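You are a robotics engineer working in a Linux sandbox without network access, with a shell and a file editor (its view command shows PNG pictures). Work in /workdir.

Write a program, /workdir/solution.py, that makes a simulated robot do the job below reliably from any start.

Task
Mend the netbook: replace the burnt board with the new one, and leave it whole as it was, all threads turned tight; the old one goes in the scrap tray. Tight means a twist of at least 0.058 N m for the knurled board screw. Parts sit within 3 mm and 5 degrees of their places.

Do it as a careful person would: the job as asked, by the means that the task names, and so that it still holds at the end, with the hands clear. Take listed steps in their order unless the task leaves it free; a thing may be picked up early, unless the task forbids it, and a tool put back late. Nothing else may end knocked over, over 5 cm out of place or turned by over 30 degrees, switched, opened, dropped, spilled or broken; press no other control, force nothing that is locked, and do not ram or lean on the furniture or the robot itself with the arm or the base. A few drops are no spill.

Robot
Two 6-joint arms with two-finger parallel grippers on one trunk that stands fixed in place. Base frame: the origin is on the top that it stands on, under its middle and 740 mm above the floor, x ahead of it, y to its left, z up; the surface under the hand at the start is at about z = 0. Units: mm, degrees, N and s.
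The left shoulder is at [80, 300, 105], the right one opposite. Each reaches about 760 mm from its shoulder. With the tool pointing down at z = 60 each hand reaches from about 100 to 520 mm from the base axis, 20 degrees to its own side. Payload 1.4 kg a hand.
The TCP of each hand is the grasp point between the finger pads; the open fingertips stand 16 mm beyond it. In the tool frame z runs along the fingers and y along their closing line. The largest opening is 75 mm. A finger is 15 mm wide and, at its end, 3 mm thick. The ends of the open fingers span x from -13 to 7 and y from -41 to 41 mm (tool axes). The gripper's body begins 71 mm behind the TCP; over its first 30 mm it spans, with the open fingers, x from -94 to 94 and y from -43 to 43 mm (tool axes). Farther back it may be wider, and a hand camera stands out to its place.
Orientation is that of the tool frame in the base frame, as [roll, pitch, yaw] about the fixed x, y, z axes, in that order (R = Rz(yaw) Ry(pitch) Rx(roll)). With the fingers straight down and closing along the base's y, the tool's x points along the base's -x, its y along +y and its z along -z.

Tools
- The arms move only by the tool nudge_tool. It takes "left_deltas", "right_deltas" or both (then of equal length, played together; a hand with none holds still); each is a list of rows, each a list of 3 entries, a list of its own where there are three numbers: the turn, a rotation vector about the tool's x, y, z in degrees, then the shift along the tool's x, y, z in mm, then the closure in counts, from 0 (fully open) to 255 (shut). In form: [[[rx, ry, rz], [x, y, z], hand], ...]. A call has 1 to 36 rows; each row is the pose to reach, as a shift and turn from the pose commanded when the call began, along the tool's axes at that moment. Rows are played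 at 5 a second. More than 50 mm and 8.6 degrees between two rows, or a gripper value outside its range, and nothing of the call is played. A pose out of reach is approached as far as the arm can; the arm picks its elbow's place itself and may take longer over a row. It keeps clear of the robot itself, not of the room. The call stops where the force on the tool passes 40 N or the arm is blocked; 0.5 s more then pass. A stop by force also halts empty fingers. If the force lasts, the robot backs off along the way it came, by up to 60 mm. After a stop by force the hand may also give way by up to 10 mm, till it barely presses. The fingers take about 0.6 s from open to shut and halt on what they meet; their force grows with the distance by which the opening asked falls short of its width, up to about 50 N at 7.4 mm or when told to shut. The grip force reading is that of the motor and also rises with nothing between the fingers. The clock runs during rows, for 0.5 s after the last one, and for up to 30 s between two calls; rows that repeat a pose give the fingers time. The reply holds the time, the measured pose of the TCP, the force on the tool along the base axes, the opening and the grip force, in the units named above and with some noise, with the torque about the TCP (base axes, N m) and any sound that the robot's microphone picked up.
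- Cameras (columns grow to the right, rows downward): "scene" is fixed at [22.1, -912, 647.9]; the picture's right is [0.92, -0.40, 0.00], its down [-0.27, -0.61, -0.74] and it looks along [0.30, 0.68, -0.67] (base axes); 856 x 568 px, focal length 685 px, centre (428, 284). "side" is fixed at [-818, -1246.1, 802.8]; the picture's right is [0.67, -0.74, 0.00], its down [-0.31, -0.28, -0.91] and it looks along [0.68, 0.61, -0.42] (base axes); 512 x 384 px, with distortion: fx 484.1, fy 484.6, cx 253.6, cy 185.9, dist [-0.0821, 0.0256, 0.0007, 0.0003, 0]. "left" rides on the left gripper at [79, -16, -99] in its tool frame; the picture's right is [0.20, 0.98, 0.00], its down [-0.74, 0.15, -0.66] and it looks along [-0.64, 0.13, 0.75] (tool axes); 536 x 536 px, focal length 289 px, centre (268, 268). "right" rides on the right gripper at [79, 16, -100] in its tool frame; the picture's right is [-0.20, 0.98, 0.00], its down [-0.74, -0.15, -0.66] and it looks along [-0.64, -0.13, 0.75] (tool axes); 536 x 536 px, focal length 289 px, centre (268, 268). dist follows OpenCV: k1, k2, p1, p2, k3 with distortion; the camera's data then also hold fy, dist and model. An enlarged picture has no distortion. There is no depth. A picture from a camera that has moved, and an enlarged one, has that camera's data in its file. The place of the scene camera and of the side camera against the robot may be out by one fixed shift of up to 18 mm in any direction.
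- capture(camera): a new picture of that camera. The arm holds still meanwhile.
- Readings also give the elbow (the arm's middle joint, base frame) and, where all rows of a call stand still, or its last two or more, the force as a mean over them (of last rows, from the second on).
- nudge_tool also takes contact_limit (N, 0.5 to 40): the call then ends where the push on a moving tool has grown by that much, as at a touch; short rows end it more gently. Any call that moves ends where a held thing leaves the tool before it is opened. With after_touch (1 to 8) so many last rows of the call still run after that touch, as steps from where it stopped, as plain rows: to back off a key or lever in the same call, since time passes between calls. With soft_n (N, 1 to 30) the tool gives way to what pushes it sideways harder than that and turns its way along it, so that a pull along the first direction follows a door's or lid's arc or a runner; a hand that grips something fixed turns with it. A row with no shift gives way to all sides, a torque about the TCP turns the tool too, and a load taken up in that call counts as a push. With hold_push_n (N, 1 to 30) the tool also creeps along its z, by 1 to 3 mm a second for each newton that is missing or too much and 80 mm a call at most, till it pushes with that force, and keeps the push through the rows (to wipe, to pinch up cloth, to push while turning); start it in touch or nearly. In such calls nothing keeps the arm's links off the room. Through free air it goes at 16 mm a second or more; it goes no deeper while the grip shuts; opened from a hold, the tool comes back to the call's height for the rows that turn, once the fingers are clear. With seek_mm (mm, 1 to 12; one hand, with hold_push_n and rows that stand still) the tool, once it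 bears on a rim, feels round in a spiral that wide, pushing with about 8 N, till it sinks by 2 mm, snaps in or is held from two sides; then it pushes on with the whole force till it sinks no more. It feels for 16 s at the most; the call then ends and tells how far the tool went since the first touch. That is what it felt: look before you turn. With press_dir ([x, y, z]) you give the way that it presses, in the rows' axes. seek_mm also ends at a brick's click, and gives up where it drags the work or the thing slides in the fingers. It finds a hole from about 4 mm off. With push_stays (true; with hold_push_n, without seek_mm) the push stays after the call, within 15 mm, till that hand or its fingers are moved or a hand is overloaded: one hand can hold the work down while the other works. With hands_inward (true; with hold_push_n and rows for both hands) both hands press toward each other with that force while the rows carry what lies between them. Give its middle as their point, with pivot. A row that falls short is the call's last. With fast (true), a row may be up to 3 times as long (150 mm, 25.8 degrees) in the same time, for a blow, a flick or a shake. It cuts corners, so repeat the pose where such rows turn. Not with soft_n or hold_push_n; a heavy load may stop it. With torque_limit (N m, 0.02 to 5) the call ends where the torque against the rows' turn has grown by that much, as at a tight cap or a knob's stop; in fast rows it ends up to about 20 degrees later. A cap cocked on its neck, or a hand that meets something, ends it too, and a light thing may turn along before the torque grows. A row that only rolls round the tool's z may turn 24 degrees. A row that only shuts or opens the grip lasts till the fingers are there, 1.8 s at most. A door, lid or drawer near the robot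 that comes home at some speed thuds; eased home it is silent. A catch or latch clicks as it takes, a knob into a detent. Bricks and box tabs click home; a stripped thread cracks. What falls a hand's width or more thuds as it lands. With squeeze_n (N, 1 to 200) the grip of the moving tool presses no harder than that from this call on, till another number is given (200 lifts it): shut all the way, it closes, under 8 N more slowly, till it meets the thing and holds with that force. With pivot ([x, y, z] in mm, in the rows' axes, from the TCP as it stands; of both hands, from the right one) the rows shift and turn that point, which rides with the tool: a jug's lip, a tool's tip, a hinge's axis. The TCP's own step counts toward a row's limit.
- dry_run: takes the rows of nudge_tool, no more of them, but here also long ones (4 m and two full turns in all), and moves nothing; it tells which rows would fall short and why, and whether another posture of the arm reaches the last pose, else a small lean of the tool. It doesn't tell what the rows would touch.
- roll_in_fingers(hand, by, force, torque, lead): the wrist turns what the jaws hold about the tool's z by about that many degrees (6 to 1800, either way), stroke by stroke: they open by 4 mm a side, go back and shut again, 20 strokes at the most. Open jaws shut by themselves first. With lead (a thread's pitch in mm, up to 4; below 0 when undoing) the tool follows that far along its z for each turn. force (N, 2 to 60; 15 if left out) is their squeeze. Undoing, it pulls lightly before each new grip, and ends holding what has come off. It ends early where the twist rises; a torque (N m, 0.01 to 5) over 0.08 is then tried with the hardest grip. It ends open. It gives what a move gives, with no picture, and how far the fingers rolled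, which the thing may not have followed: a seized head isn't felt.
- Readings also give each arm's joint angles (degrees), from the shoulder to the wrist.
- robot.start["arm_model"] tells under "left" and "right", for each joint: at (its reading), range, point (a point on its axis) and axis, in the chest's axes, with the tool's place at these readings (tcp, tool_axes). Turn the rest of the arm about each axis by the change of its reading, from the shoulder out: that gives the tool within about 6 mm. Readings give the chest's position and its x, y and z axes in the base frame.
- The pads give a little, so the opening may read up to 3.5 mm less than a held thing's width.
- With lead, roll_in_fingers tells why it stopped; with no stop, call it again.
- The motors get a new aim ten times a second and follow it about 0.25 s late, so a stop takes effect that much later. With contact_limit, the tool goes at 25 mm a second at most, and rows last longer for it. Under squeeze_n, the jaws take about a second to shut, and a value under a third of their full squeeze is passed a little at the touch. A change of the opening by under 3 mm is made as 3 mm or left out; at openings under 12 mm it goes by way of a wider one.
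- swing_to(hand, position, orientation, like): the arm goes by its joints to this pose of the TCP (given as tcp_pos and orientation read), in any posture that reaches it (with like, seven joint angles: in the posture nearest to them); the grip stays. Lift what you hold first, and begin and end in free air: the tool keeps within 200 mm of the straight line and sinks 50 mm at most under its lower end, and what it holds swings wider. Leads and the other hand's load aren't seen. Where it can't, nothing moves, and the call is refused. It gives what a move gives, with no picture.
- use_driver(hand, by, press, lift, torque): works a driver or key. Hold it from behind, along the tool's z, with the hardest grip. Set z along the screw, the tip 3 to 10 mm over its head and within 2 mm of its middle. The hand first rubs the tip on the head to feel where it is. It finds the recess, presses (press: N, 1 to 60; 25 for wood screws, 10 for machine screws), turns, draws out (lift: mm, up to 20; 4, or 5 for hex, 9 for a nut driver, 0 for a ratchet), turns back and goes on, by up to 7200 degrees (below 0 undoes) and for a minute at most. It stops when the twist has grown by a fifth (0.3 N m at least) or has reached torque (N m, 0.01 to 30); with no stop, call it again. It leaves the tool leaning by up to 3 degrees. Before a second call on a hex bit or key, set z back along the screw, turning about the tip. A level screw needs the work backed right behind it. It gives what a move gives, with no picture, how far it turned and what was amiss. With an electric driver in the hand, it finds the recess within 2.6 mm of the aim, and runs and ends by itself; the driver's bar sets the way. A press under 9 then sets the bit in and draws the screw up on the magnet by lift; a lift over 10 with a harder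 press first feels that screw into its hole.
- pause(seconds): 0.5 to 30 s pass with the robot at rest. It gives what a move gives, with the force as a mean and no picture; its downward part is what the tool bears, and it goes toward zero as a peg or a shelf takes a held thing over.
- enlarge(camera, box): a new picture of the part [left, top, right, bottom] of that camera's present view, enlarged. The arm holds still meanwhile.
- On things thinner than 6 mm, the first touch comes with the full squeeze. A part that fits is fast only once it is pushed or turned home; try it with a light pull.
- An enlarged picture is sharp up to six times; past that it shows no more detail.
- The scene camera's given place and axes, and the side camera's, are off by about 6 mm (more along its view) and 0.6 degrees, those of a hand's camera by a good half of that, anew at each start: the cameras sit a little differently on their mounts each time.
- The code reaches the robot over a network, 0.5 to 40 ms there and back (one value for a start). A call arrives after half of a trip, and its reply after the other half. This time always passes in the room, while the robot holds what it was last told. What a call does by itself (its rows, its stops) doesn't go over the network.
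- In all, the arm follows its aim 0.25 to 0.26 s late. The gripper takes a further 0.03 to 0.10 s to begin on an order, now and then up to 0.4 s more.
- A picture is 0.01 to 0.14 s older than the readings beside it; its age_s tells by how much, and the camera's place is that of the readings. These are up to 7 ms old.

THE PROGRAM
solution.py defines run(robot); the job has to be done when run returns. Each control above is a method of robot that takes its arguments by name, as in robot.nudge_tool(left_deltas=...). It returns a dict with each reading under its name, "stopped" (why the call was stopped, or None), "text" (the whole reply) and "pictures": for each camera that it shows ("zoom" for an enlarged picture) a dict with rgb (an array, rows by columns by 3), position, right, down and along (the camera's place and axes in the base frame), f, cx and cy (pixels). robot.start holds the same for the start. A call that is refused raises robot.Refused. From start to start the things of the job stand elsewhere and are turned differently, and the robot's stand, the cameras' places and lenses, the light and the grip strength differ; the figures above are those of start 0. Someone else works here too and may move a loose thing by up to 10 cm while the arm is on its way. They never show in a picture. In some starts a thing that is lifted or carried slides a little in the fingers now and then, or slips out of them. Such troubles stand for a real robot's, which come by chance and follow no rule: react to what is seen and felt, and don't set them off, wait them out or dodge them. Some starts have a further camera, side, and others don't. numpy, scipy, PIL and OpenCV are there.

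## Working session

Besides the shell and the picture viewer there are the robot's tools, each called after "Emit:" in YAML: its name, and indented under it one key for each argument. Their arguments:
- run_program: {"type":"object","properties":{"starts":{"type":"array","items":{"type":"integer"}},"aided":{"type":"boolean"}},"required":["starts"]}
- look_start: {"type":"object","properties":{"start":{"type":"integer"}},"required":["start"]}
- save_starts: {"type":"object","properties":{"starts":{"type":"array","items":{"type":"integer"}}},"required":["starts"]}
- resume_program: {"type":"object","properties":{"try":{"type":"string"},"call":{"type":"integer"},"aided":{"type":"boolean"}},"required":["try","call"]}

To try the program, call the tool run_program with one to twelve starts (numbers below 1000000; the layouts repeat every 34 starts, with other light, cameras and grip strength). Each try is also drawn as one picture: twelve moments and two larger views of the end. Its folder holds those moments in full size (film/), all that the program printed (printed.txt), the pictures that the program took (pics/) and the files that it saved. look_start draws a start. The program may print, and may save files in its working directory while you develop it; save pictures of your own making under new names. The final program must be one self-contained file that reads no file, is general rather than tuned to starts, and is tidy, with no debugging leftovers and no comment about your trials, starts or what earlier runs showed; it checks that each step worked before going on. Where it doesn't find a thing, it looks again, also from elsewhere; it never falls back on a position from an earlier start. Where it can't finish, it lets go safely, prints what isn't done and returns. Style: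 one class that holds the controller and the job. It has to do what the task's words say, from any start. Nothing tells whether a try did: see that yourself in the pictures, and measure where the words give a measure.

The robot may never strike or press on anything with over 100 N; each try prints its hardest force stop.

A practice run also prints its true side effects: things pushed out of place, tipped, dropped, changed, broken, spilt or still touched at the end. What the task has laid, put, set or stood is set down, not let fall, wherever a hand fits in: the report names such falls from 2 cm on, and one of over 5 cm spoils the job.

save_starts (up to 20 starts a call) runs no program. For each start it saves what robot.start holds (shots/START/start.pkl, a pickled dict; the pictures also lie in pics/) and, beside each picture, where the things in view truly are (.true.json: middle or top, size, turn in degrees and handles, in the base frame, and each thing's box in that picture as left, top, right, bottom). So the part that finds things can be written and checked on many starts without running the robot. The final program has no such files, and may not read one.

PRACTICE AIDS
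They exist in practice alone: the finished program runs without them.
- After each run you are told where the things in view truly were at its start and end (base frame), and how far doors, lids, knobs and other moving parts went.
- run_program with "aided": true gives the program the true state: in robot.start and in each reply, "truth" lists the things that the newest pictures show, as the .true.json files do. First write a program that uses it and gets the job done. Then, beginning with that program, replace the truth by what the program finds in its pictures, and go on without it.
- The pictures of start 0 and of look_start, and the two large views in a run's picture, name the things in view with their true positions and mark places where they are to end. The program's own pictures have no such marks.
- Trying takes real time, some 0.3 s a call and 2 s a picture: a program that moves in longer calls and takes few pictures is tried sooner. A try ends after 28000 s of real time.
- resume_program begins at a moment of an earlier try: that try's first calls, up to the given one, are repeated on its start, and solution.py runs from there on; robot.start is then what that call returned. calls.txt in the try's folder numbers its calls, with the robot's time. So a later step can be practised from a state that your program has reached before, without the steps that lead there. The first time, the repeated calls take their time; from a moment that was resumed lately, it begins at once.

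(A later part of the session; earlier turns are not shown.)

```bash
cd /workdir; cat src/f_handling.py src/g_screws.py
```

```text
    # -------------------------------------------------------------------- handling parts

    def line_up(self, goal, tolerance, item=None, landmark=None, radius=50):
        """Look and correct until the hand is at the goal, which is a function of what is seen."""
        for attempt in range(12):
            if self.upthrust > 12:
                raise RuntimeError('the hand has come down on something')
            self.observe(item, landmark)
            miss = gap(goal(), self.hand)
            sideways = norm(miss[:2]) + radius * np.radians(abs(miss[5]))
            if max(sideways, abs(miss[2]) / 2.5, norm(miss[3:5]) / 2.5) < tolerance * (1 + attempt / 6):
                return
            self.creep(goal())
        raise RuntimeError('the hand does not come to rest at its aim')

    def within_reach(self, hand, freedom=2):
        over = raised(hand, max(0, CRUISE - hand[2, 3]))
        return self.freedom(hand) > freedom and self.freedom(over) > freedom and self.clears_body(hand)

    def choose_grip(self, part, pose, goals, leans=(*range(0, 45, 5), -10, -17, -25)):
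        """The most upright grip (the tool in the part's axes, and the width) that also reaches a goal."""
        for lean in leans:
            for *place, width in part.grips:
                grip = pinch(*place, lean)
                if self.within_reach(pose @ grip) and (not goals or self.goal_for(grip, goals) is not None):
                    return grip, width
        return None

    def goal_for(self, grip, goals):
        return next((goal for goal in goals if tilt_of(grip) < 18 and self.within_reach(goal @ grip)), None)

    def hold(self, item, width, squeeze):
        self.fingers(0, squeeze_n=squeeze)
        if not -4 < self.width - width < 2:
            self.fingers(width + 8)
            raise RuntimeError('the fingers did not close properly on the %s' % item.name)
        self.load, self.grip, self.held_width = item, inv(self.hand) @ item.pose, self.width
        item.seated = False

    def let_go(self):
        self.relax()
        self.load = None
        self.fingers(min(self.width + 9, WIDEST))
        self.move(raised(self.hand, 30))

    def pick(self, part, goals=()):
        """Find a part, grip it and lift it clear."""
        if not part.seated:
            self.find(part)
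        choice = self.choose_grip(part, part.pose, goals) or self.choose_grip(part, part.pose, ())
        if not choice:
            raise RuntimeError('the %s is out of reach' % part.name)
        grip, width = choice
        self.travel(raised(part.pose @ grip, 32))
        self.opening = width + (8 if part.seated and width > 40 else 14)
        self.observe(part)
        self.move(raised(part.pose @ grip, 15))
        self.line_up(lambda: raised(part.pose @ grip, 15), 1.5, part, radius=20)
        self.move(part.pose @ grip, 5)
        self.line_up(lambda: part.pose @ grip, 0.8, part, radius=20)
        self.hold(part, width, 35)
        self.move(raised(self.hand, 14), 3)
        self.observe()

    def set_down(self, pose):
        """Lower the load until it rests about at this pose, and let go."""
        part = self.load
        self.move(raised(pose @ inv(self.grip), 6), 6)
        self.press(3, 16)
        self.let_go()
        self.observe(part)

    def free_places(self, part, margin, planned):
        """A part's poses on bare table with this margin round it; first those that are snug and easy to reach."""
        radii, angles = np.mgrid[190:420:9, -135:77:2].reshape(2, -1)
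        places = np.array([flat(*self.shoulder, 0, angle) @ flat(radius) for radius, angle in zip(radii, angles)])
        awkward = 0.15 * np.maximum(0, np.abs(radii - 310) - 30) + 0.5 * np.maximum(0, angles - 58)
        worth = (places[:, 0, 3] < 60) & (self.room_at(places[:, :3, 3], part, planned) > margin + 20)
        turns = [flat(yaw=yaw) for yaw in range(-180, 180, 15)]
        poses = (places[worth, None] @ turns).reshape(-1, 4, 4)
        room = self.room_at(apply(poses, footprint(part)), part, planned)
        least = room.min(axis=1)
        order = np.argsort(np.repeat(awkward[worth], len(turns)) + 0.1 * room.mean(axis=1) - np.minimum(least, 22))
        return poses[order[least[order] > margin]]

    def plan_place(self, parts, goals, margin, planned=()):
        """A free pose for the first part from which it can go to a goal, leaving places for the others; or None."""
        part, *waiting = parts
        tried = []
        for pose in self.free_places(part, margin, planned):
            if (len(tried) < 6 and all(norm(pose[:2, 3] - place) > 35 for place in tried)
                    and (part is not self.load or self.within_reach(pose @ inv(self.grip), 6))
                    and self.choose_grip(part, pose, goals, [0])):
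                taken = [*planned, (part, pose)]
                if not waiting or self.plan_place(waiting, [waiting[0].seat], margin, taken) is not None:
                    return pose
                tried.append(pose[:2, 3])
        return None

    def choose_place(self, goals):
        waiting = [part for part in (self.battery, self.cooler) if part.seated and self.burnt.seated]
        for others, margin in ((waiting, 19), (waiting, 13), ([], 10)):
            pose = self.plan_place([self.load, *others], goals, margin)
            if pose is not None:
                return pose
        raise RuntimeError('there is no free place for the %s' % self.load.name)

    def park(self, goals):
        """Set the load down on the bare table."""
        for _ in range(4):
            pose = self.choose_place(goals)
            self.travel(raised(pose @ inv(self.grip), 42))
            self.update_map(behind(self.observe(), self.parts))
            if self.room_at(apply(pose, footprint(self.load)), self.load).min() > 6:
                return self.set_down(pose)
        raise RuntimeError('the places chosen for the %s were not free' % self.load.name)

    def fetch(self, part, goals):
        """Get a part into the hand so that it can be put at one of the goals, and give that goal."""
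        for _ in range(3):
            if not self.load:
                self.pick(part, goals)
            goal = self.goal_for(inv(self.grip), goals)
            if goal is not None:
                return goal
            self.park(goals)
        raise RuntimeError('no grip brings the %s to its place' % part.name)

    def set_aside(self, part):
        if not self.load:
            self.pick(part, [part.seat] * part.seated)
        self.park([part.seat])

    def covers_rack(self, part):
        if self.rack.pose is None:
            return True
        holes = apply(inv(part.pose) @ self.rack.pose, self.rack.holes)
        return np.all(np.abs(holes) < (75, 90, 50), axis=1).any()

    def clear_rack(self):
        """Move the new board if it lies on the screw rack or hard to reach, and find the rack."""
        if not self.load:
            self.find(self.new)
        if self.load or self.covers_rack(self.new) or not self.choose_grip(self.new, self.new.pose, [self.new.seat]):
            self.set_aside(self.new)
        self.find_rack()

    def scrap(self):
        """Lay the burnt board in the scrap tray."""
        if not self.load:
            self.find(self.tray)
        goal = self.fetch(self.burnt, [self.tray.pose @ flat(0, 0, 4, yaw) for yaw in (180, 0)])
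        inside = inv(self.tray.pose) @ goal
        self.travel(raised(goal @ inv(self.grip), 40))
        try:
            self.line_up(lambda: raised(self.tray.pose @ inside @ inv(self.grip), 36), 3, self.tray)
        except RuntimeError:
            if self.load:
                self.park(())
            raise
        self.set_down(self.tray.pose @ inside)
        self.observe(self.tray)
        rim = apply(inv(self.tray.pose) @ self.burnt.pose, self.burnt.solids[0])
        if np.any(np.abs(rim) > (68, 81, 16)):
            raise RuntimeError('the burnt board does not lie flat in the tray')

    def is_home(self, part):
        miss = gap(part.pose, part.seat)
        return norm(miss[:2]) < 2.3 and miss[2] < (2.2 if part.push else 1.4) and norm(miss[3:]) < 3

    def install(self, part):
        """Put a part onto its pins or into its guides, and press until its catch takes if it has one."""
        self.fetch(part, [part.seat])
        self.travel(raised(part.seat @ inv(self.grip), 25))
        self.observe(landmark=self.netbook)
        self.move(raised(part.seat @ inv(self.grip), 9), 6)
        self.line_up(lambda: raised(part.seat @ inv(self.grip), 8), 0.7, landmark=self.netbook)
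        fast = self.press(4, 14) or not part.push
        self.observe(landmark=self.netbook)
        if not fast and part.pose[2, 3] - part.seat[2, 3] < 3:
            touching = self.command
            fast = self.press(part.push, 15)
            self.send(self.straight(self.command, touching, 5))
            self.observe(landmark=self.netbook)
        if not (fast and self.is_home(part)):
            raise RuntimeError('the %s did not go home' % part.name)
        self.let_go()
        self.observe(part, self.netbook)
        part.seated = self.is_home(part)
        if not part.seated:
            raise RuntimeError('the %s does not sit in its place' % part.name)

    # ---------------------------------------------------------------------------- screws

    def choose_hole(self, screw, holder):
        """Make a screw's hole in a board or in the rack the one to work at. Gives the hand's easiest yaw there."""
        if holder is self.rack and self.rack.missed:
            self.find_rack()
        screw.hole = apply(holder.pose, holder.holes[screw.index])
        screw.landmark = self.rack if holder is self.rack else self.netbook
        return self.bearing(screw.hole)

    @staticmethod
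    def height_of(screw):
        """How high a screw's head stands over its hole."""
        return screw.pose[2, 3] - screw.hole[2] - HEAD

    @staticmethod
    def on_head(screw, height, yaw):
        """The tool's pose for gripping a screw whose head stands this high."""
        x, y, z = screw.hole
        return pinch(x, y, z + max(2.3, height + 1.5), yaw)

    def stroke_ends(self, screw):
        """The least and the greatest yaw of the strokes at a screw."""
        middle = self.bearing(screw.hole)
        middle += np.mean([self.joints_for(self.on_head(screw, 0, middle + turn))[5] for turn in (-100, 100)])
        return middle - STROKE / 2, middle + STROKE / 2

    def see_head(self, screw):
        """Measure a screw's place and turn in an enlarged picture. Gives by how much it had turned."""
        for zoom, radius in ((5, 4), (4, 6)):
            view = self.look(screw.pose[:3, 3], zoom)
            view.hidden[:] = 0
            pose = find_cross(view, screw.pose, radius)
            if pose is not None:
                break
        else:
            raise RuntimeError('the %s is not where it should be' % screw.name)
        ray = pose[:3, 3] - view.camera[:3, 3]
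        trust = (1, 1, 1) if screw is self.load else (1, 1, 0.05)
        pose[:3, 3] += ray * np.dot(trust * ray, screw.pose[:3, 3] - pose[:3, 3]) / np.dot(trust * ray, ray)
        turn, screw.pose = wrap(yaw_of(pose) - yaw_of(screw.pose)), pose
        if screw is self.load:
            self.grip = inv(self.hand) @ pose
        return turn

    def hover(self, screw, height, yaw):
        self.travel(raised(self.on_head(screw, height, yaw), 20))
        self.fingers(ROUND_HEAD)
        self.line_up(lambda: raised(self.on_head(screw, height, yaw), 16), 1.8, landmark=screw.landmark, radius=5)

    def locate(self, screw, height, yaw):
        """Measure a screw that stands in its hole, from this yaw or else from others. Gives the one that served."""
        for side in (yaw, self.bearing(screw.hole) + 45, self.bearing(screw.hole) - 45):
            self.hover(screw, height, side)
            screw.pose = flat(*screw.hole) @ flat(z=height + HEAD)
            with suppress(RuntimeError):
                self.see_head(screw)
                return side
        raise RuntimeError('the %s does not stand in its hole' % screw.name)

    def straddle(self, screw, height, yaw):
        """Bring the open fingers round the head of a screw."""
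        if self.locate(screw, height, yaw) != yaw:
            self.hover(screw, height, yaw)
        goal = self.on_head(screw, self.height_of(screw), yaw)
        self.move(goal, 5)
        self.line_up(lambda: goal, 0.7, landmark=screw.landmark, radius=5)
        self.see_head(screw)

    def roll(self, screw, heights, yaws, opening, **limits):
        """Shut or open the fingers, and then turn them about a screw's axis. Gives the yaw that they reach."""
        count = int(abs(yaws[1] - yaws[0]) / (23 if opening else 16)) + 2
        rows = [self.aim_for(self.on_head(screw, height, yaw))
                for height, yaw in np.linspace((heights[0], yaws[0]), (heights[1], yaws[1]), count)[1:]]
        self.opening = opening
        self.send([self.command] + rows, fast=True, squeeze_n=55, **limits)
        return np.mean(yaws) + wrap(yaw_of(self.hand) - np.mean(yaws))

    def stroke(self, screw, start, end, **limits):
        """Grip a screw and turn it. Gives the yaw that the fingers reach."""
        height = self.height_of(screw)
        after = float(np.clip(height + PITCH * (end - start) / 360, 0, PITCH * TURNS))
        reached = self.roll(screw, (height, after), (start, end), 0, **limits)
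        if not 6 < self.width < 12:
            raise RuntimeError('the fingers lost the head of the %s' % screw.name)
        screw.pose = flat(*screw.hole) @ flat(z=after + HEAD, yaw=yaw_of(screw.pose) + reached - start)
        screw.undone += (reached - start) / 360
        return reached

    def turn_back(self, screw, reached, start):
        """Let go of a screw, turn the fingers back, and see how far it had followed them."""
        height = self.height_of(screw)
        self.roll(screw, (height, height), (reached, start), ROUND_HEAD)
        self.line_up(lambda: self.on_head(screw, height, start), 1.5, landmark=screw.landmark, radius=0)
        screw.undone += self.see_head(screw) / 360

    def twist(self, screw, yaw):
        """Turn a seated screw on in small steps until it is well tight. Gives the twist beyond the wrist's friction."""
        idle, turning = [], []
        for step in range(26):
            self.roll(screw, (0, 0), (yaw - 6 * step, yaw - 6 * step - 6), ROUND_HEAD if step < 6 else 0)
            (idle if step < 6 else turning).append(self.reply['right_moment'][2])
            if len(turning) >= 4 and np.mean(turning[-4:]) - np.mean(idle) > 1.6 * TIGHT:
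                break
        self.fingers(ROUND_HEAD)
        return np.mean(turning[-max(4, len(turning) // 2):]) - np.mean(idle)

    def lift_screw(self, screw):
        """Grip the screw between the fingers and pull lightly. Tells whether it came out."""
        self.hold(screw, 10, 45)
        pose = screw.pose
        self.observe(landmark=screw.landmark)
        screw.pose = pose
        self.see_head(screw)
        start = self.hand
        for _ in range(5):
            self.send([raised(self.command, 2)])
            if self.upthrust < -9:
                break
        self.see_head(screw)
        if screw.pose[2, 3] - pose[2, 3] < 4:
            self.move(start)
            self.load, screw.pose = None, pose
            self.fingers(ROUND_HEAD)
            return False
        screw.undone = TURNS
        self.move(raised(start, 20), 5)
        return True

    def insert(self, screw, yaw, depth):
        """Put the shank of the screw in the fingers this deep into its hole.

        A first touch beside the hole gives its height, and so how far along the line of sight it truly is.
        """
        aim = screw.hole

        def above(height, shift):
            upright = flat(*aim, yaw) @ flat(*shift, height + SHANK + HEAD)
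            return upright @ flat(yaw=-yaw_of(inv(self.grip))) @ inv(self.grip)

        def touch(height, shift, tolerance):
            self.move(above(height, shift), 5)
            self.line_up(lambda: above(height, shift), tolerance, landmark=screw.landmark, radius=0)
            self.press(3, depth + height + 4)
            self.observe(landmark=screw.landmark)
            self.see_head(screw)
            return self.height_of(screw) - SHANK

        self.travel(above(12, BESIDE))
        self.observe(landmark=screw.landmark)
        self.see_head(screw)
        surface = touch(4, BESIDE, 1.2)
        ray = (self.hand @ self.mount)[:3, 3] - screw.hole
        aim = screw.hole + ray * surface / ray[2]
        for shift in SEARCH:
            self.move(raised(self.hand, 5), 5)
            if touch(2.8, shift, 0.45) < surface - 0.62 * depth:
                return
        raise RuntimeError('the %s does not go into its hole' % screw.name)

    def undo(self, screw):
        """Unscrew a screw from the burnt board, and end holding it."""
        self.choose_hole(screw, self.burnt)
        if self.load and self.lift_screw(screw):
            return
        low, high = self.stroke_ends(screw)
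        self.straddle(screw, PITCH * min(screw.undone, TURNS), low)
        while screw.undone < 2 * TURNS:
            reached = self.stroke(screw, low, high)
            if screw.undone > TURNS - 0.5 and self.lift_screw(screw):
                return
            self.turn_back(screw, reached, low)
        raise RuntimeError('the %s does not come loose' % screw.name)

    def store(self, screw):
        """Stand the screw that the fingers hold in the rack."""
        yaw = self.choose_hole(screw, self.rack)
        if self.load:
            self.insert(screw, yaw, SHANK)
            self.let_go()
        self.locate(screw, 0, yaw)

    def set_screw(self, screw):
        """Take a screw from the rack, put it into its hole in the new board and start its thread."""
        if screw.undone >= TURNS:
            if not self.load:
                self.straddle(screw, 0, self.choose_hole(screw, self.rack))
                if not self.lift_screw(screw):
                    raise RuntimeError('the %s does not come out of the rack' % screw.name)
            yaw = self.choose_hole(screw, self.new)
            self.insert(screw, yaw, SHANK - PITCH * TURNS)
            low, _ = self.stroke_ends(screw)
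            pressed = self.hand[2, 3] - self.on_head(screw, 0, yaw)[2, 3] - 1.5
            screw.undone = TURNS + (low - yaw) / 360
            self.roll(screw, (pressed, pressed), (yaw, low), 0)
        if self.load and self.lift_screw(screw):
            raise RuntimeError('the thread of the %s did not take' % screw.name)

    def tighten(self, screw):
        """Turn a screw down onto the new board, by the count of its turns or until it resists, and then tight."""
        low, high = self.stroke_ends(screw)
        self.straddle(screw, PITCH * max(screw.undone, 0), high)
        resists = False
        for _ in range(24):
            if screw.undone > (0.1 if resists else -0.05):
                reached = self.stroke(screw, high, max(low, high - 360 * (screw.undone + 0.1)), torque_limit=0.07)
                resists = self.reply['stopped']
                self.turn_back(screw, reached, high)
            elif self.twist(screw, high) > 1.15 * TIGHT:
                return
            else:
                self.straddle(screw, 0, high)
        raise RuntimeError('the %s does not draw tight' % screw.name)
```

```bash
cd /workdir; cat src/a_geometry.py src/b_models.py src/c_vision.py
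```

```text
"""Replace the burnt main board of a netbook, using the right arm and its hand camera.

All poses are 4 x 4 matrices in the bench frame: its origin lies on the table under the middle of
the clamped netbook, x points at the hinges and z up. Lengths are in mm, angles in degrees.
Things are found by fitting their measured outlines to the edges in the hand camera's pictures.
The same pictures show where the hand truly is, which corrects the arm's readings.
"""
from contextlib import suppress
from itertools import product
from types import SimpleNamespace

import cv2
import numpy as np
from scipy.ndimage import map_coordinates
from scipy.spatial.transform import Rotation

inv = np.linalg.inv
norm = np.linalg.norm


# ---------------------------------------------------------------------------------- geometry

def rigid(shift=(0, 0, 0), turn=(0, 0, 0)):
    """The pose with this position and this rotation vector."""
    pose = np.eye(4)
    pose[:3, :3] = cv2.Rodrigues(np.radians(np.asarray(turn, float)))[0]
    pose[:3, 3] = shift
    return pose


def flat(x=0, y=0, z=0, yaw=0):
    return rigid((x, y, z), (0, 0, yaw))


def downward(x, y, z, yaw):
    """A tool pose with the fingers down; at yaw 0 the camera looks along +x."""
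    return flat(x, y, z, yaw) @ np.diag([-1.0, 1, -1, 1])


def raised(pose, height):
    return flat(z=height) @ pose


def apply(pose, points):
    """Points moved by a pose, or by each of a stack of poses."""
    shift = pose[:3, 3] if pose.ndim == 2 else pose[:, None, :3, 3]
    return np.asarray(points, float) @ pose[..., :3, :3].swapaxes(-1, -2) + shift


def gap(a, b):
    """The shift and the rotation vector that lead from pose b to pose a, in the outer axes."""
    turn = Rotation.from_matrix(a[:3, :3] @ b[:3, :3].T).as_rotvec(degrees=True)
    return np.r_[a[:3, 3] - b[:3, 3], turn]


def moved(pose, step):
    """The pose after a step such as gap() gives."""
    result = rigid(turn=step[3:]) @ pose
    result[:3, 3] = pose[:3, 3] + step[:3]
    return result


def wrap(angle):
    return (angle + 180) % 360 - 180


def yaw_of(pose):
    return np.degrees(np.arctan2(-pose[0, 1], pose[1, 1]))


def tilt_of(pose):
    return np.degrees(np.arccos(min(1.0, abs(pose[2, 2]))))


def corners(x, y, dx, dy, low, high):
    """The eight corners of an upright block with this middle, size and range of heights."""
    return np.array([(x + i * dx / 2, y + j * dy / 2, z)
                     for i in (-1, 1) for j in (-1, 1) for z in (low, high)])


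# ---------------------------------------------------------------------------------- outlines
# An outline has one row for each edge point: place (3), tangent (3), the mix of red, green and
# blue that is higher inside than outside (3), and from which side the edge can be seen (1).

LIGHT, DARK = (0.33, 0.34, 0.33), (-0.33, -0.34, -0.33)
GREEN, ORANGE, OCHRE, RED = (-0.6, 1, -0.4), (1, -0.5, -0.5), (0.6, -1, 0), (0.7, -0.7, 0)
PALE, BLACK, LACQUER = (1, 0, 0), (0, -1, 0), (-0.9, 0.7, -0.4)
ANY, FAR, NEAR = 0, 1, -1


def edge_rows(points, tangents, colour, side):
    count = len(points)
    return np.c_[points, np.broadcast_to(tangents, (count, 3)), np.tile((*colour, side), (count, 1))]


def line(colour, start, end, side=ANY, trim=0.0, spacing=1.5):
    start, end = np.array(start, float), np.array(end, float)
    length = norm(end - start)
    count = max(2, int((length - 2 * trim) / spacing))
    along = trim + (np.arange(count) + 0.5) * (length - 2 * trim) / count
    tangent = (end - start) / length
    return edge_rows(start + along[:, None] * tangent, tangent, colour, side)


def rectangle(colour, x, y, dx, dy, z, side=ANY, trim=0.3, spacing=1.5, omit=()):
    """A level rectangle; omit names sides to leave out, such as '+x'."""
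    ring = [(x + i * dx / 2, y + j * dy / 2, z) for i, j in ((1, -1), (1, 1), (-1, 1), (-1, -1), (1, -1))]
    return np.vstack([line(colour, a, b, side, trim, spacing)
                      for a, b, name in zip(ring, ring[1:], ('+x', '+y', '-x', '-y')) if name not in omit])


def circle(colour, x, y, radius, z, side=ANY, spacing=1.5):
    angles = np.linspace(0, 2 * np.pi, max(12, int(2 * np.pi * radius / spacing)), endpoint=False)
    cos, sin = np.cos(angles), np.sin(angles)
    return edge_rows(np.c_[x + radius * cos, y + radius * sin, z + 0 * cos], np.c_[-sin, cos, 0 * cos],
                     colour, side)


def block(colour, x, y, dx, dy, low, high, **options):
    """The silhouette of an upright block: the far edges of its top, the near ones of its foot."""
    return np.vstack([rectangle(colour, x, y, dx, dy, high, FAR, **options),
                      rectangle(colour, x, y, dx, dy, low, NEAR, **options)])


def path(colour, points, **options):
    return np.vstack([line(colour, a, b, **options) for a, b in zip(points, points[1:])])


def placed(pose, outline):
    return np.c_[apply(pose, outline[:, :3]), outline[:, 3:6] @ pose[:3, :3].T, outline[:, 6:]]


# The silhouette of a finger in the tool frame, with y counted outward from its pad.
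FINGER = np.array([(7.1, 19.77, -43.02), (6.76, 7.63, -13.39), (6.54, 2.92, 13.61), (7.27, 1.65, 13.3),
                   (6.16, -0.04, 13.71), (-4.27, 0, 13.87), (-16.72, 0.03, 0.2), (-42.3, 1.81, -27.64)])
FINGER_ROOT = np.array([(-70, 4, -60), (7, 4, -75), (7, 32, -75), (7, 28, -58)])
# The outermost points of the hand: its fingertips, the back of its body, and its camera.
HAND = np.array([(0, -41, 15), (0, 41, 15), (-94, -43, -71), (-94, 43, -71), (100, -5, -90), (100, 37, -90)])


def finger(points, sign, opening):
    return points * (1, sign, 1) + (0, sign * opening / 2, 0)


def fingers_outline(opening):
    return np.vstack([path(DARK, finger(FINGER, sign, opening)[::sign]) for sign in (-1, 1)])


def pinch(x, y, z, yaw, lean=0):
    """The tool's pose with its fingertips at this point; a lean lowers the camera's side."""
    return (downward(x, y, z + 4 * abs(np.sin(np.radians(lean))), yaw) @ rigid(turn=(0, -lean, 0))
            @ rigid((-0.7, 0, -14.6)))


# ------------------------------------------------------------------------------------ things
# A thing has its origin in the middle of its underside, a screw in the middle of its head's top.
# face: the height of most of its outline. grain: how coarse that outline is. match: the share of it
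# that tells the thing from others. solids: blocks that enclose it. seat: its pose in the netbook.
# grips: places and yaws of the fingertips, and the width there. push: the force that seats it.
# holes: where screws go in. undone: turns from a screw's seat.

SCREW_HOLES = [(-30, 52, 1.6), (37, 52, 1.6), (-30, -52, 1.6)]
RACK_HOLES = [(0, y, 12) for y in (-30, 0, 30)]
HEAD, SHANK, PITCH, TURNS, TIGHT = 11.7, 6.0, 0.5, 6.0, 0.058

BOARD = dict(
    seat=flat(35, 48, 15), face=1.6, push=0, holes=SCREW_HOLES,
    grips=[(8, 13, 3.6, -90, 12), (8, 8, 3.6, 90, 12), (8, 14, 3.6, 0, 40), (8, 14, 3.6, 180, 40)],
    outline=np.vstack(
        [rectangle(LACQUER, 0, 0, 96, 126, 1.6, trim=4, spacing=2.5),
         block(BLACK, 8, 14, 12, 40, 1.6, 12.3, trim=1), rectangle(PALE, 8, 14, 4.1, 34.1, 12.65, spacing=3),
         rectangle(PALE, 42, -18, 12.2, 16.2, 7.4, omit=['+x'])]
        + [rectangle(PALE, 41, y, 14.2, 14.2, 7.9, omit=['+x']) for y in (6, 26)]
        + [rectangle(PALE, -24.5, y, 6.9, 6.6, 4.4) for y in (11.9, 20.9, 29.9)]
        + [rectangle(ORANGE, x, y, 11.2, 11.2, 1.7) for x, y, _ in SCREW_HOLES]),
    solids=[corners(0, 0, 96, 126, 0, 1.6), corners(8, 14, 12, 40, 0, 12.6), corners(41, 4, 14, 60, 0, 8)])
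COOLER = dict(
    seat=flat(45, -62, 12), face=14, push=30, grips=[(1, 0, 3.5, 0, 52), (1, 0, 3.5, 180, 52)],
    outline=np.vstack(
        [rectangle(LIGHT, 0, 0, 52.2, 52.2, 14, trim=9), circle(DARK, 0, 0, 17.25, 14),
         circle(LIGHT, 0, 0, 7.85, 13), rectangle(ORANGE, 0, 78, 28.1, 28.1, 8.65),
         rectangle(LIGHT, 0, 78, 34, 10, 9.7)]
        + [rectangle(LIGHT, x, -33.3, 11.2, 10.4, 7.05, trim=2.5, omit=['+y']) for x in (-20, 20)]),
    solids=[corners(5, 0, 64, 52, 0, 15), corners(0, -33, 52, 11, 6, 7), corners(0, 78, 34, 28, 6, 13),
            corners(16, 45, 38, 40, 9, 16)])
BATTERY = dict(
    seat=flat(-55, 10, 10), face=16.3, push=30, match=0.85, grips=[(0, -5, 8, -90, 48), (0, -10, 8, 90, 48)],
    outline=np.vstack(
        [rectangle(LIGHT, -10.77, -14.05, 10.2, 73, 16.2), rectangle(LIGHT, 45.8, 18, 5.6, 18.1, 14.5, spacing=0.7)]),
    solids=[corners(0, 0, 48, 160, 0, 16.4), corners(36, 18, 26, 20, 5, 15)])
SCREW = dict(
    face=0, undone=0.0, solids=[corners(0, 0, 10, 10, -HEAD, 0)],
    outline=np.vstack([placed(flat(yaw=yaw), path(DARK, [(0.5, -0.5, 0), (2.5, -0.5, 0), (2.5, 0.5, 0), (0.5, 0.5, 0)],
                                                  trim=0.15, spacing=0.25)) for yaw in (0, 90, 180, 270)]))
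RACK = dict(
    face=10, holes=RACK_HOLES, solids=[corners(0, 0, 32, 90, 0, 12)],
    outline=np.vstack([block(OCHRE, 0, 0, 32.2, 90.2, 0, 12, trim=4)]
                      + [circle(DARK, x, y, 2.05, z, spacing=0.5) for x, y, z in RACK_HOLES]))
TRAY = dict(
    face=16, grain=2.5, solids=[corners(0, 0, 141, 167, 0, 26)],
    outline=np.vstack([rectangle(RED, 0, 0, 140.5, 166.8, 24.6, trim=12, spacing=3),
                       rectangle(RED, 0, 0, 135, 160, 1, NEAR, trim=12, spacing=6)]))
GUIDE = np.array([(27.7, 83.5), (14.55, 83.5), (14.55, 80.35), (24.55, 80.35), (24.55, 70.35), (27.7, 70.35),
                  (27.7, 83.5)])
CASE = np.vstack(
    [rectangle(GREEN, -8, -80, 21.9, 79.8, 11.7), rectangle(LIGHT, -7.95, -83.9, 18.1, 50.1, 12.2),
     rectangle(LIGHT, 1.07, 0, 175.95, 256, 10.35, FAR, trim=3, spacing=4, omit=['+y']),
     rectangle(DARK, 1.1, 0, 182, 261.8, 15.3, FAR, trim=3, spacing=4, omit=['-y', '+y'])]
    + [path(DARK, [(x, y, z) for x, y in (GUIDE * (i, j) + (-54.75, 9.85))[::i * j]], side=side, trim=0.5)
       for i in (-1, 1) for j in (-1, 1) for z, side in ((14.75, FAR), (10.45, NEAR))]
    + [block(DARK, -72, y, 22, 28, 11.4, 14.15, trim=1.5, omit=['-x', outer])
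       for y, outer in ((-110, '-y'), (110, '+y'))]
    + [circle(LIGHT, -71.75, y, 8, 15.45) for y in (-109.7, 109.7)]
    + [rectangle(ORANGE, x, y, 19.8, 22, 18.7, FAR, trim=1.5, omit=[inner])
       for x in (-55, 55) for y, inner in ((-136.8, '+y'), (136.8, '-y'))]
    + [line(ORANGE, (x - 8 * j, 125.8 * j, 18.4), (x + 8 * j, 125.8 * j, 18.4), spacing=0.5)
       for x in (-55, 55) for j in (-1, 1)])
NETBOOK = np.vstack([CASE] + [placed(part['seat'], part['outline']) for part in (BOARD, COOLER, BATTERY)])


def footprint(part):
    """Points that cover the ground under a part."""
    return np.vstack([np.mgrid[low[0]:high[0]:5j, low[1]:high[1]:8j, 0:1].reshape(3, -1).T
                      for low, high in (solid[[0, -1]] for solid in part.solids)])


def thing(name, model, **state):
    return SimpleNamespace(**{'name': name, 'pose': None, 'seated': False, 'missed': False, 'grain': 1, 'match': 0.6,
                              **model, **state})

# ------------------------------------------------------------------------------------ vision

def make_view(picture, camera):
    """A picture with its gradients, its camera's pose and a mask of what is hidden in it."""
    image = cv2.GaussianBlur(np.asarray(picture['rgb'], np.float32), (0, 0), 0.7)
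    return SimpleNamespace(
        image=image, camera=camera, f=picture['f'], centre=np.array([picture['cx'], picture['cy']]) - 0.5,
        du=cv2.Scharr(image, -1, 1, 0) / 32, dv=cv2.Scharr(image, -1, 0, 1) / 32,
        hidden=np.zeros(image.shape[:2], np.uint8))


def project(view, points):
    """The pixels and the depths of points."""
    local = apply(inv(view.camera), points)
    depth = np.maximum(local[..., 2], 1.0)
    return view.centre + view.f * local[..., :2] / depth[..., None], depth


def sample(image, pixels, outside=0):
    shape = pixels.shape[:-1] + image.shape[2:]
    if not pixels.size:
        return np.zeros(shape)
    grid = np.clip(pixels, -9999, 9999).astype(np.float32).reshape(len(pixels), -1, 2)
    return cv2.remap(image, grid, None, cv2.INTER_LINEAR, borderValue=(outside,) * 4).reshape(shape)


def hide(view, points, margin=1.0):
    """Mask the hull of these points, and a margin in mm round it."""
    pixels, depth = project(view, points)
    hull = cv2.convexHull(np.clip(pixels, -9999, 9999).round().astype(np.int32))
    cv2.fillConvexPoly(view.hidden, hull, 255)
    cv2.polylines(view.hidden, [hull], True, 255, max(1, int(2 * margin * view.f / max(depth.max(), 50))))


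def behind(view, things):
    """A copy of the view in which these things hide what lies behind them."""
    copy = SimpleNamespace(**vars(view))
    copy.hidden = view.hidden.copy()
    for item in things:
        for solid in item.solids:
            hide(copy, apply(item.pose, solid))
    return copy


def in_sight(view, outline, pose):
    """The rows of an outline that can be seen, with their pixels, outward normals and pixels per mm."""
    points, tangents = apply(pose, outline[:, :3]), outline[:, 3:6] @ pose[:3, :3].T
    pixels, depth = project(view, points)
    along = project(view, points + 0.1 * tangents)[0] - pixels
    normals = along[:, ::-1] * (-1, 1) / (norm(along, axis=1, keepdims=True) + 1e-9)
    away = np.sum(np.cross(tangents, pose[:3, 2]) * (points - view.camera[:3, 3]), axis=1)
    seen = (depth > 20) & (away * outline[:, 9] >= 0) & (sample(view.hidden, pixels, 255) == 0)
    return outline[seen], pixels[seen], normals[seen], view.f / depth[seen]


def edge_offsets(view, colours, pixels, normals, reach):
    """How many pixels along each normal the best fitting edge lies, and whether there is one."""
    steps = np.arange(-np.ceil(reach.max()) - 1, np.ceil(reach.max()) + 1.1, 0.5)
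    probes = pixels[:, None] + steps[:, None] * normals[:, None]
    du, dv = (np.einsum('nsc,nc->ns', sample(g, probes), colours) for g in (view.du, view.dv))
    across = -(du * normals[:, :1] + dv * normals[:, 1:])
    askew = np.abs(du * normals[:, 1:] - dv * normals[:, :1])
    faint = 1.2 + 0.015 * sample(view.image, probes).mean(axis=2)
    peak = ((across >= np.roll(across, 1, 1)) & (across >= np.roll(across, -1, 1)) & (across > faint)
            & (askew < 0.6 * across) & (np.abs(steps) <= reach[:, None]) & (sample(view.hidden, probes, 255) == 0))
    merit = np.where(peak, np.sqrt(np.abs(across)) * (1 - 0.5 * (steps / reach[:, None]) ** 2), 0)
    rows, best = np.arange(len(pixels)), np.clip(merit.argmax(axis=1), 2, len(steps) - 3)
    before, at, after = (across[rows, best + k] for k in (-2, 0, 2))
    fraction = np.clip(0.5 * (before - after) / np.minimum(before - 2 * at + after, -1e-6), -0.7, 0.7)
    return steps[best] + fraction, peak.any(axis=1)


def fit(view, outline, guess, slack, reach, pivot=None, detail=0.8, shift=(0, 0)):
    """Fit an outline to the picture, starting from a guess of its pose, moved by the shift.

    slack is how far the guess may be off (mm and degrees, or all six) about the pivot, reach how
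    far an edge is sought at first, and detail how far at last. A seventh unknown is the glare that
    widens what is bright. The result has the pose, the count of points that lie on an edge, and
    their share of those in sight.
    """
    pivot = guess[:3, 3] if pivot is None else pivot
    prior = np.diag(np.r_[np.repeat(slack, 6 // len(slack)), 0.15] ** -2)
    result = SimpleNamespace(pose=flat(*shift) @ guess, count=0, share=0.0)
    step = np.r_[shift, np.zeros(5)]
    for span in [*np.geomspace(reach, detail, 2 + int(2.5 * np.log(reach / detail))), detail]:
        rows, pixels, normals, scale = in_sight(view, outline, result.pose)
        if len(rows) < 8:
            result.count, result.share = 0, 0.0
            break
        offsets, found = edge_offsets(view, rows[:, 6:9], pixels, normals, np.maximum(span * scale, 1.5))
        edges = pixels + offsets[:, None] * normals
        fuzz = np.maximum(detail / 3.2, 0.5 / scale)
        glare = rows[:, 6:9].sum(axis=1) / scale
        for _ in range(3):
            points = apply(result.pose, rows[:, :3])
            pixels = project(view, points)[0]
            miss = np.sum((edges - pixels) * normals, axis=1) / scale - glare * step[6]
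            pull = np.c_[normals, -np.sum(normals * (pixels - view.centre), axis=1) / view.f] @ view.camera[:3, :3].T
            slope = np.c_[pull, np.radians(np.cross(points - pivot - step[:3], pull)), glare]
            spread = np.maximum(fuzz, span / 3)
            weight = found / (spread * (1 + (miss / spread) ** 2)) ** 2
            information = prior + slope.T @ (slope * weight[:, None])
            step += np.linalg.solve(information, slope.T @ (weight * miss) - prior @ step)
            result.pose = rigid(pivot + step[:3], step[3:6]) @ rigid(-pivot) @ guess
        result.count = int(np.sum(found & (np.abs(miss) < 1.6 * fuzz)))
        result.share = result.count / len(rows)
    return result


def best_fit(view, outline, guess, slack, reach, pivot=None, detail=0.8):
    """Fit an outline from several starts round the guess, unless nearly all of it lies on edges at once."""
    best = fit(view, outline, guess, slack, reach, pivot, detail)
    for x, y, scale in ((1, 0, 1), (-1, 0, 1), (0, 1, 1), (0, -1, 1), (0, 0, 2.5)):
        if best.share < 0.95:
            found = fit(view, outline, guess, np.multiply(slack, scale), reach * scale, pivot, detail,
                        (x * reach, y * reach))
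            if found.count > 1.06 * best.count:
                best = found
    return best


def top_view(view, height, middle, radius, cell):
    """The picture as seen from above at this height (rows: x, columns: y), and where it is valid."""
    axis = np.arange(-radius, radius + cell / 2, cell)
    grid = np.stack(np.broadcast_arrays(middle[0] + axis[:, None], middle[1] + axis, height), axis=-1)
    pixels, depth = project(view, grid)
    return sample(view.image, pixels), (depth > 20) & (sample(view.hidden, pixels, 255) == 0)


def candidates(view, outline, z, face, middle, radius, yaws, count=3, cell=2.0):
    """The level poses at height z whose outline best matches the picture, seen from above."""
    pad = int(norm(outline[:, :2], axis=1).max() / cell) + 2
    size = 2 * int(radius / cell) + 1
    image, valid = top_view(view, z + face, middle, (size // 2 + pad) * cell, cell)
    valid = cv2.erode(valid.astype(np.uint8), np.ones((5, 5), np.uint8))
    image = cv2.GaussianBlur(image, (0, 0), 0.7)
    outline = outline[::max(1, len(outline) // 160)]
    colours, colour_of = np.unique(outline[:, 6:9], axis=0, return_inverse=True)
    maps = []
    for colour in colours:
        channel = image @ colour.astype(np.float32)
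        dx, dy = cv2.Scharr(channel, -1, 0, 1) / 32, cv2.Scharr(channel, -1, 1, 0) / 32
        strength = np.hypot(dx, dy)
        strength = valid * np.clip(strength / (2 + 0.04 * image.mean(axis=2)) - 0.3, 0, 1)
        heading = np.arctan2(-dx, dy)
        for k in range(16):
            match = strength * np.maximum(np.cos(heading - k * np.pi / 8), 0) ** 6
            match = cv2.GaussianBlur(cv2.dilate(match.astype(np.float32), np.ones((3, 3))), (0, 0), 0.8)
            maps.append(match - 0.7 * cv2.blur(match, (15, 15)))
    peaks = []
    for yaw in yaws:
        turned = placed(flat(yaw=yaw), outline)
        starts = np.round(turned[:, :2] / cell).astype(int) + pad
        headings = np.round(np.arctan2(turned[:, 4], turned[:, 3]) * 8 / np.pi).astype(int) % 16
        score = np.zeros((size, size), np.float32)
        for (i, j), k in zip(starts, 16 * colour_of.ravel() + headings):
            score += maps[k][i:i + size, j:j + size]
        for _ in range(2):
            i, j = np.unravel_index(score.argmax(), score.shape)
            peaks.append((score[i, j], middle[0] + (i - size // 2) * cell, middle[1] + (j - size // 2) * cell, yaw))
            score[max(0, i - 6):i + 7, max(0, j - 6):j + 7] = 0
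    poses = []
    for _, x, y, yaw in sorted(peaks, reverse=True):
        if len(poses) < count and all(norm(gap(flat(x, y, z, yaw), other)) > 13 for other in poses):
            poses.append(flat(x, y, z, yaw))
    return poses


def tint(colours):
    """Green against red and against blue, which a shadow hardly changes."""
    levels = np.log(colours + 8)
    return levels[..., 1:2] - levels[..., ::2]


def tint_at(view, points, average=np.mean):
    """The average tint at these points; not a number where most of them are out of sight."""
    pixels = project(view, points)[0]
    pixels = pixels[sample(view.hidden, pixels, 255) == 0]
    return average(tint(sample(view.image, pixels)), axis=0) if len(pixels) > 0.3 * len(points) else np.full(2, np.nan)


def find_cross(view, guess, radius):
    """The pose of a screw's head near this one, from the cross in its top, or None."""
    local = SimpleNamespace(**{**vars(view), 'camera': inv(guess) @ view.camera})
    fits = [fit(local, SCREW['outline'], pose, (0.4, 0.4, 0.4, 0.01, 0.01, 10), 0.45, detail=0.25)
            for pose in candidates(local, SCREW['outline'], 0, 0, (0, 0), radius, range(-45, 45, 6), 2, 0.18)]
    best = max(fits, key=lambda found: found.count)
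    return guess @ best.pose if best.count > 0.6 * len(SCREW['outline']) else None
```

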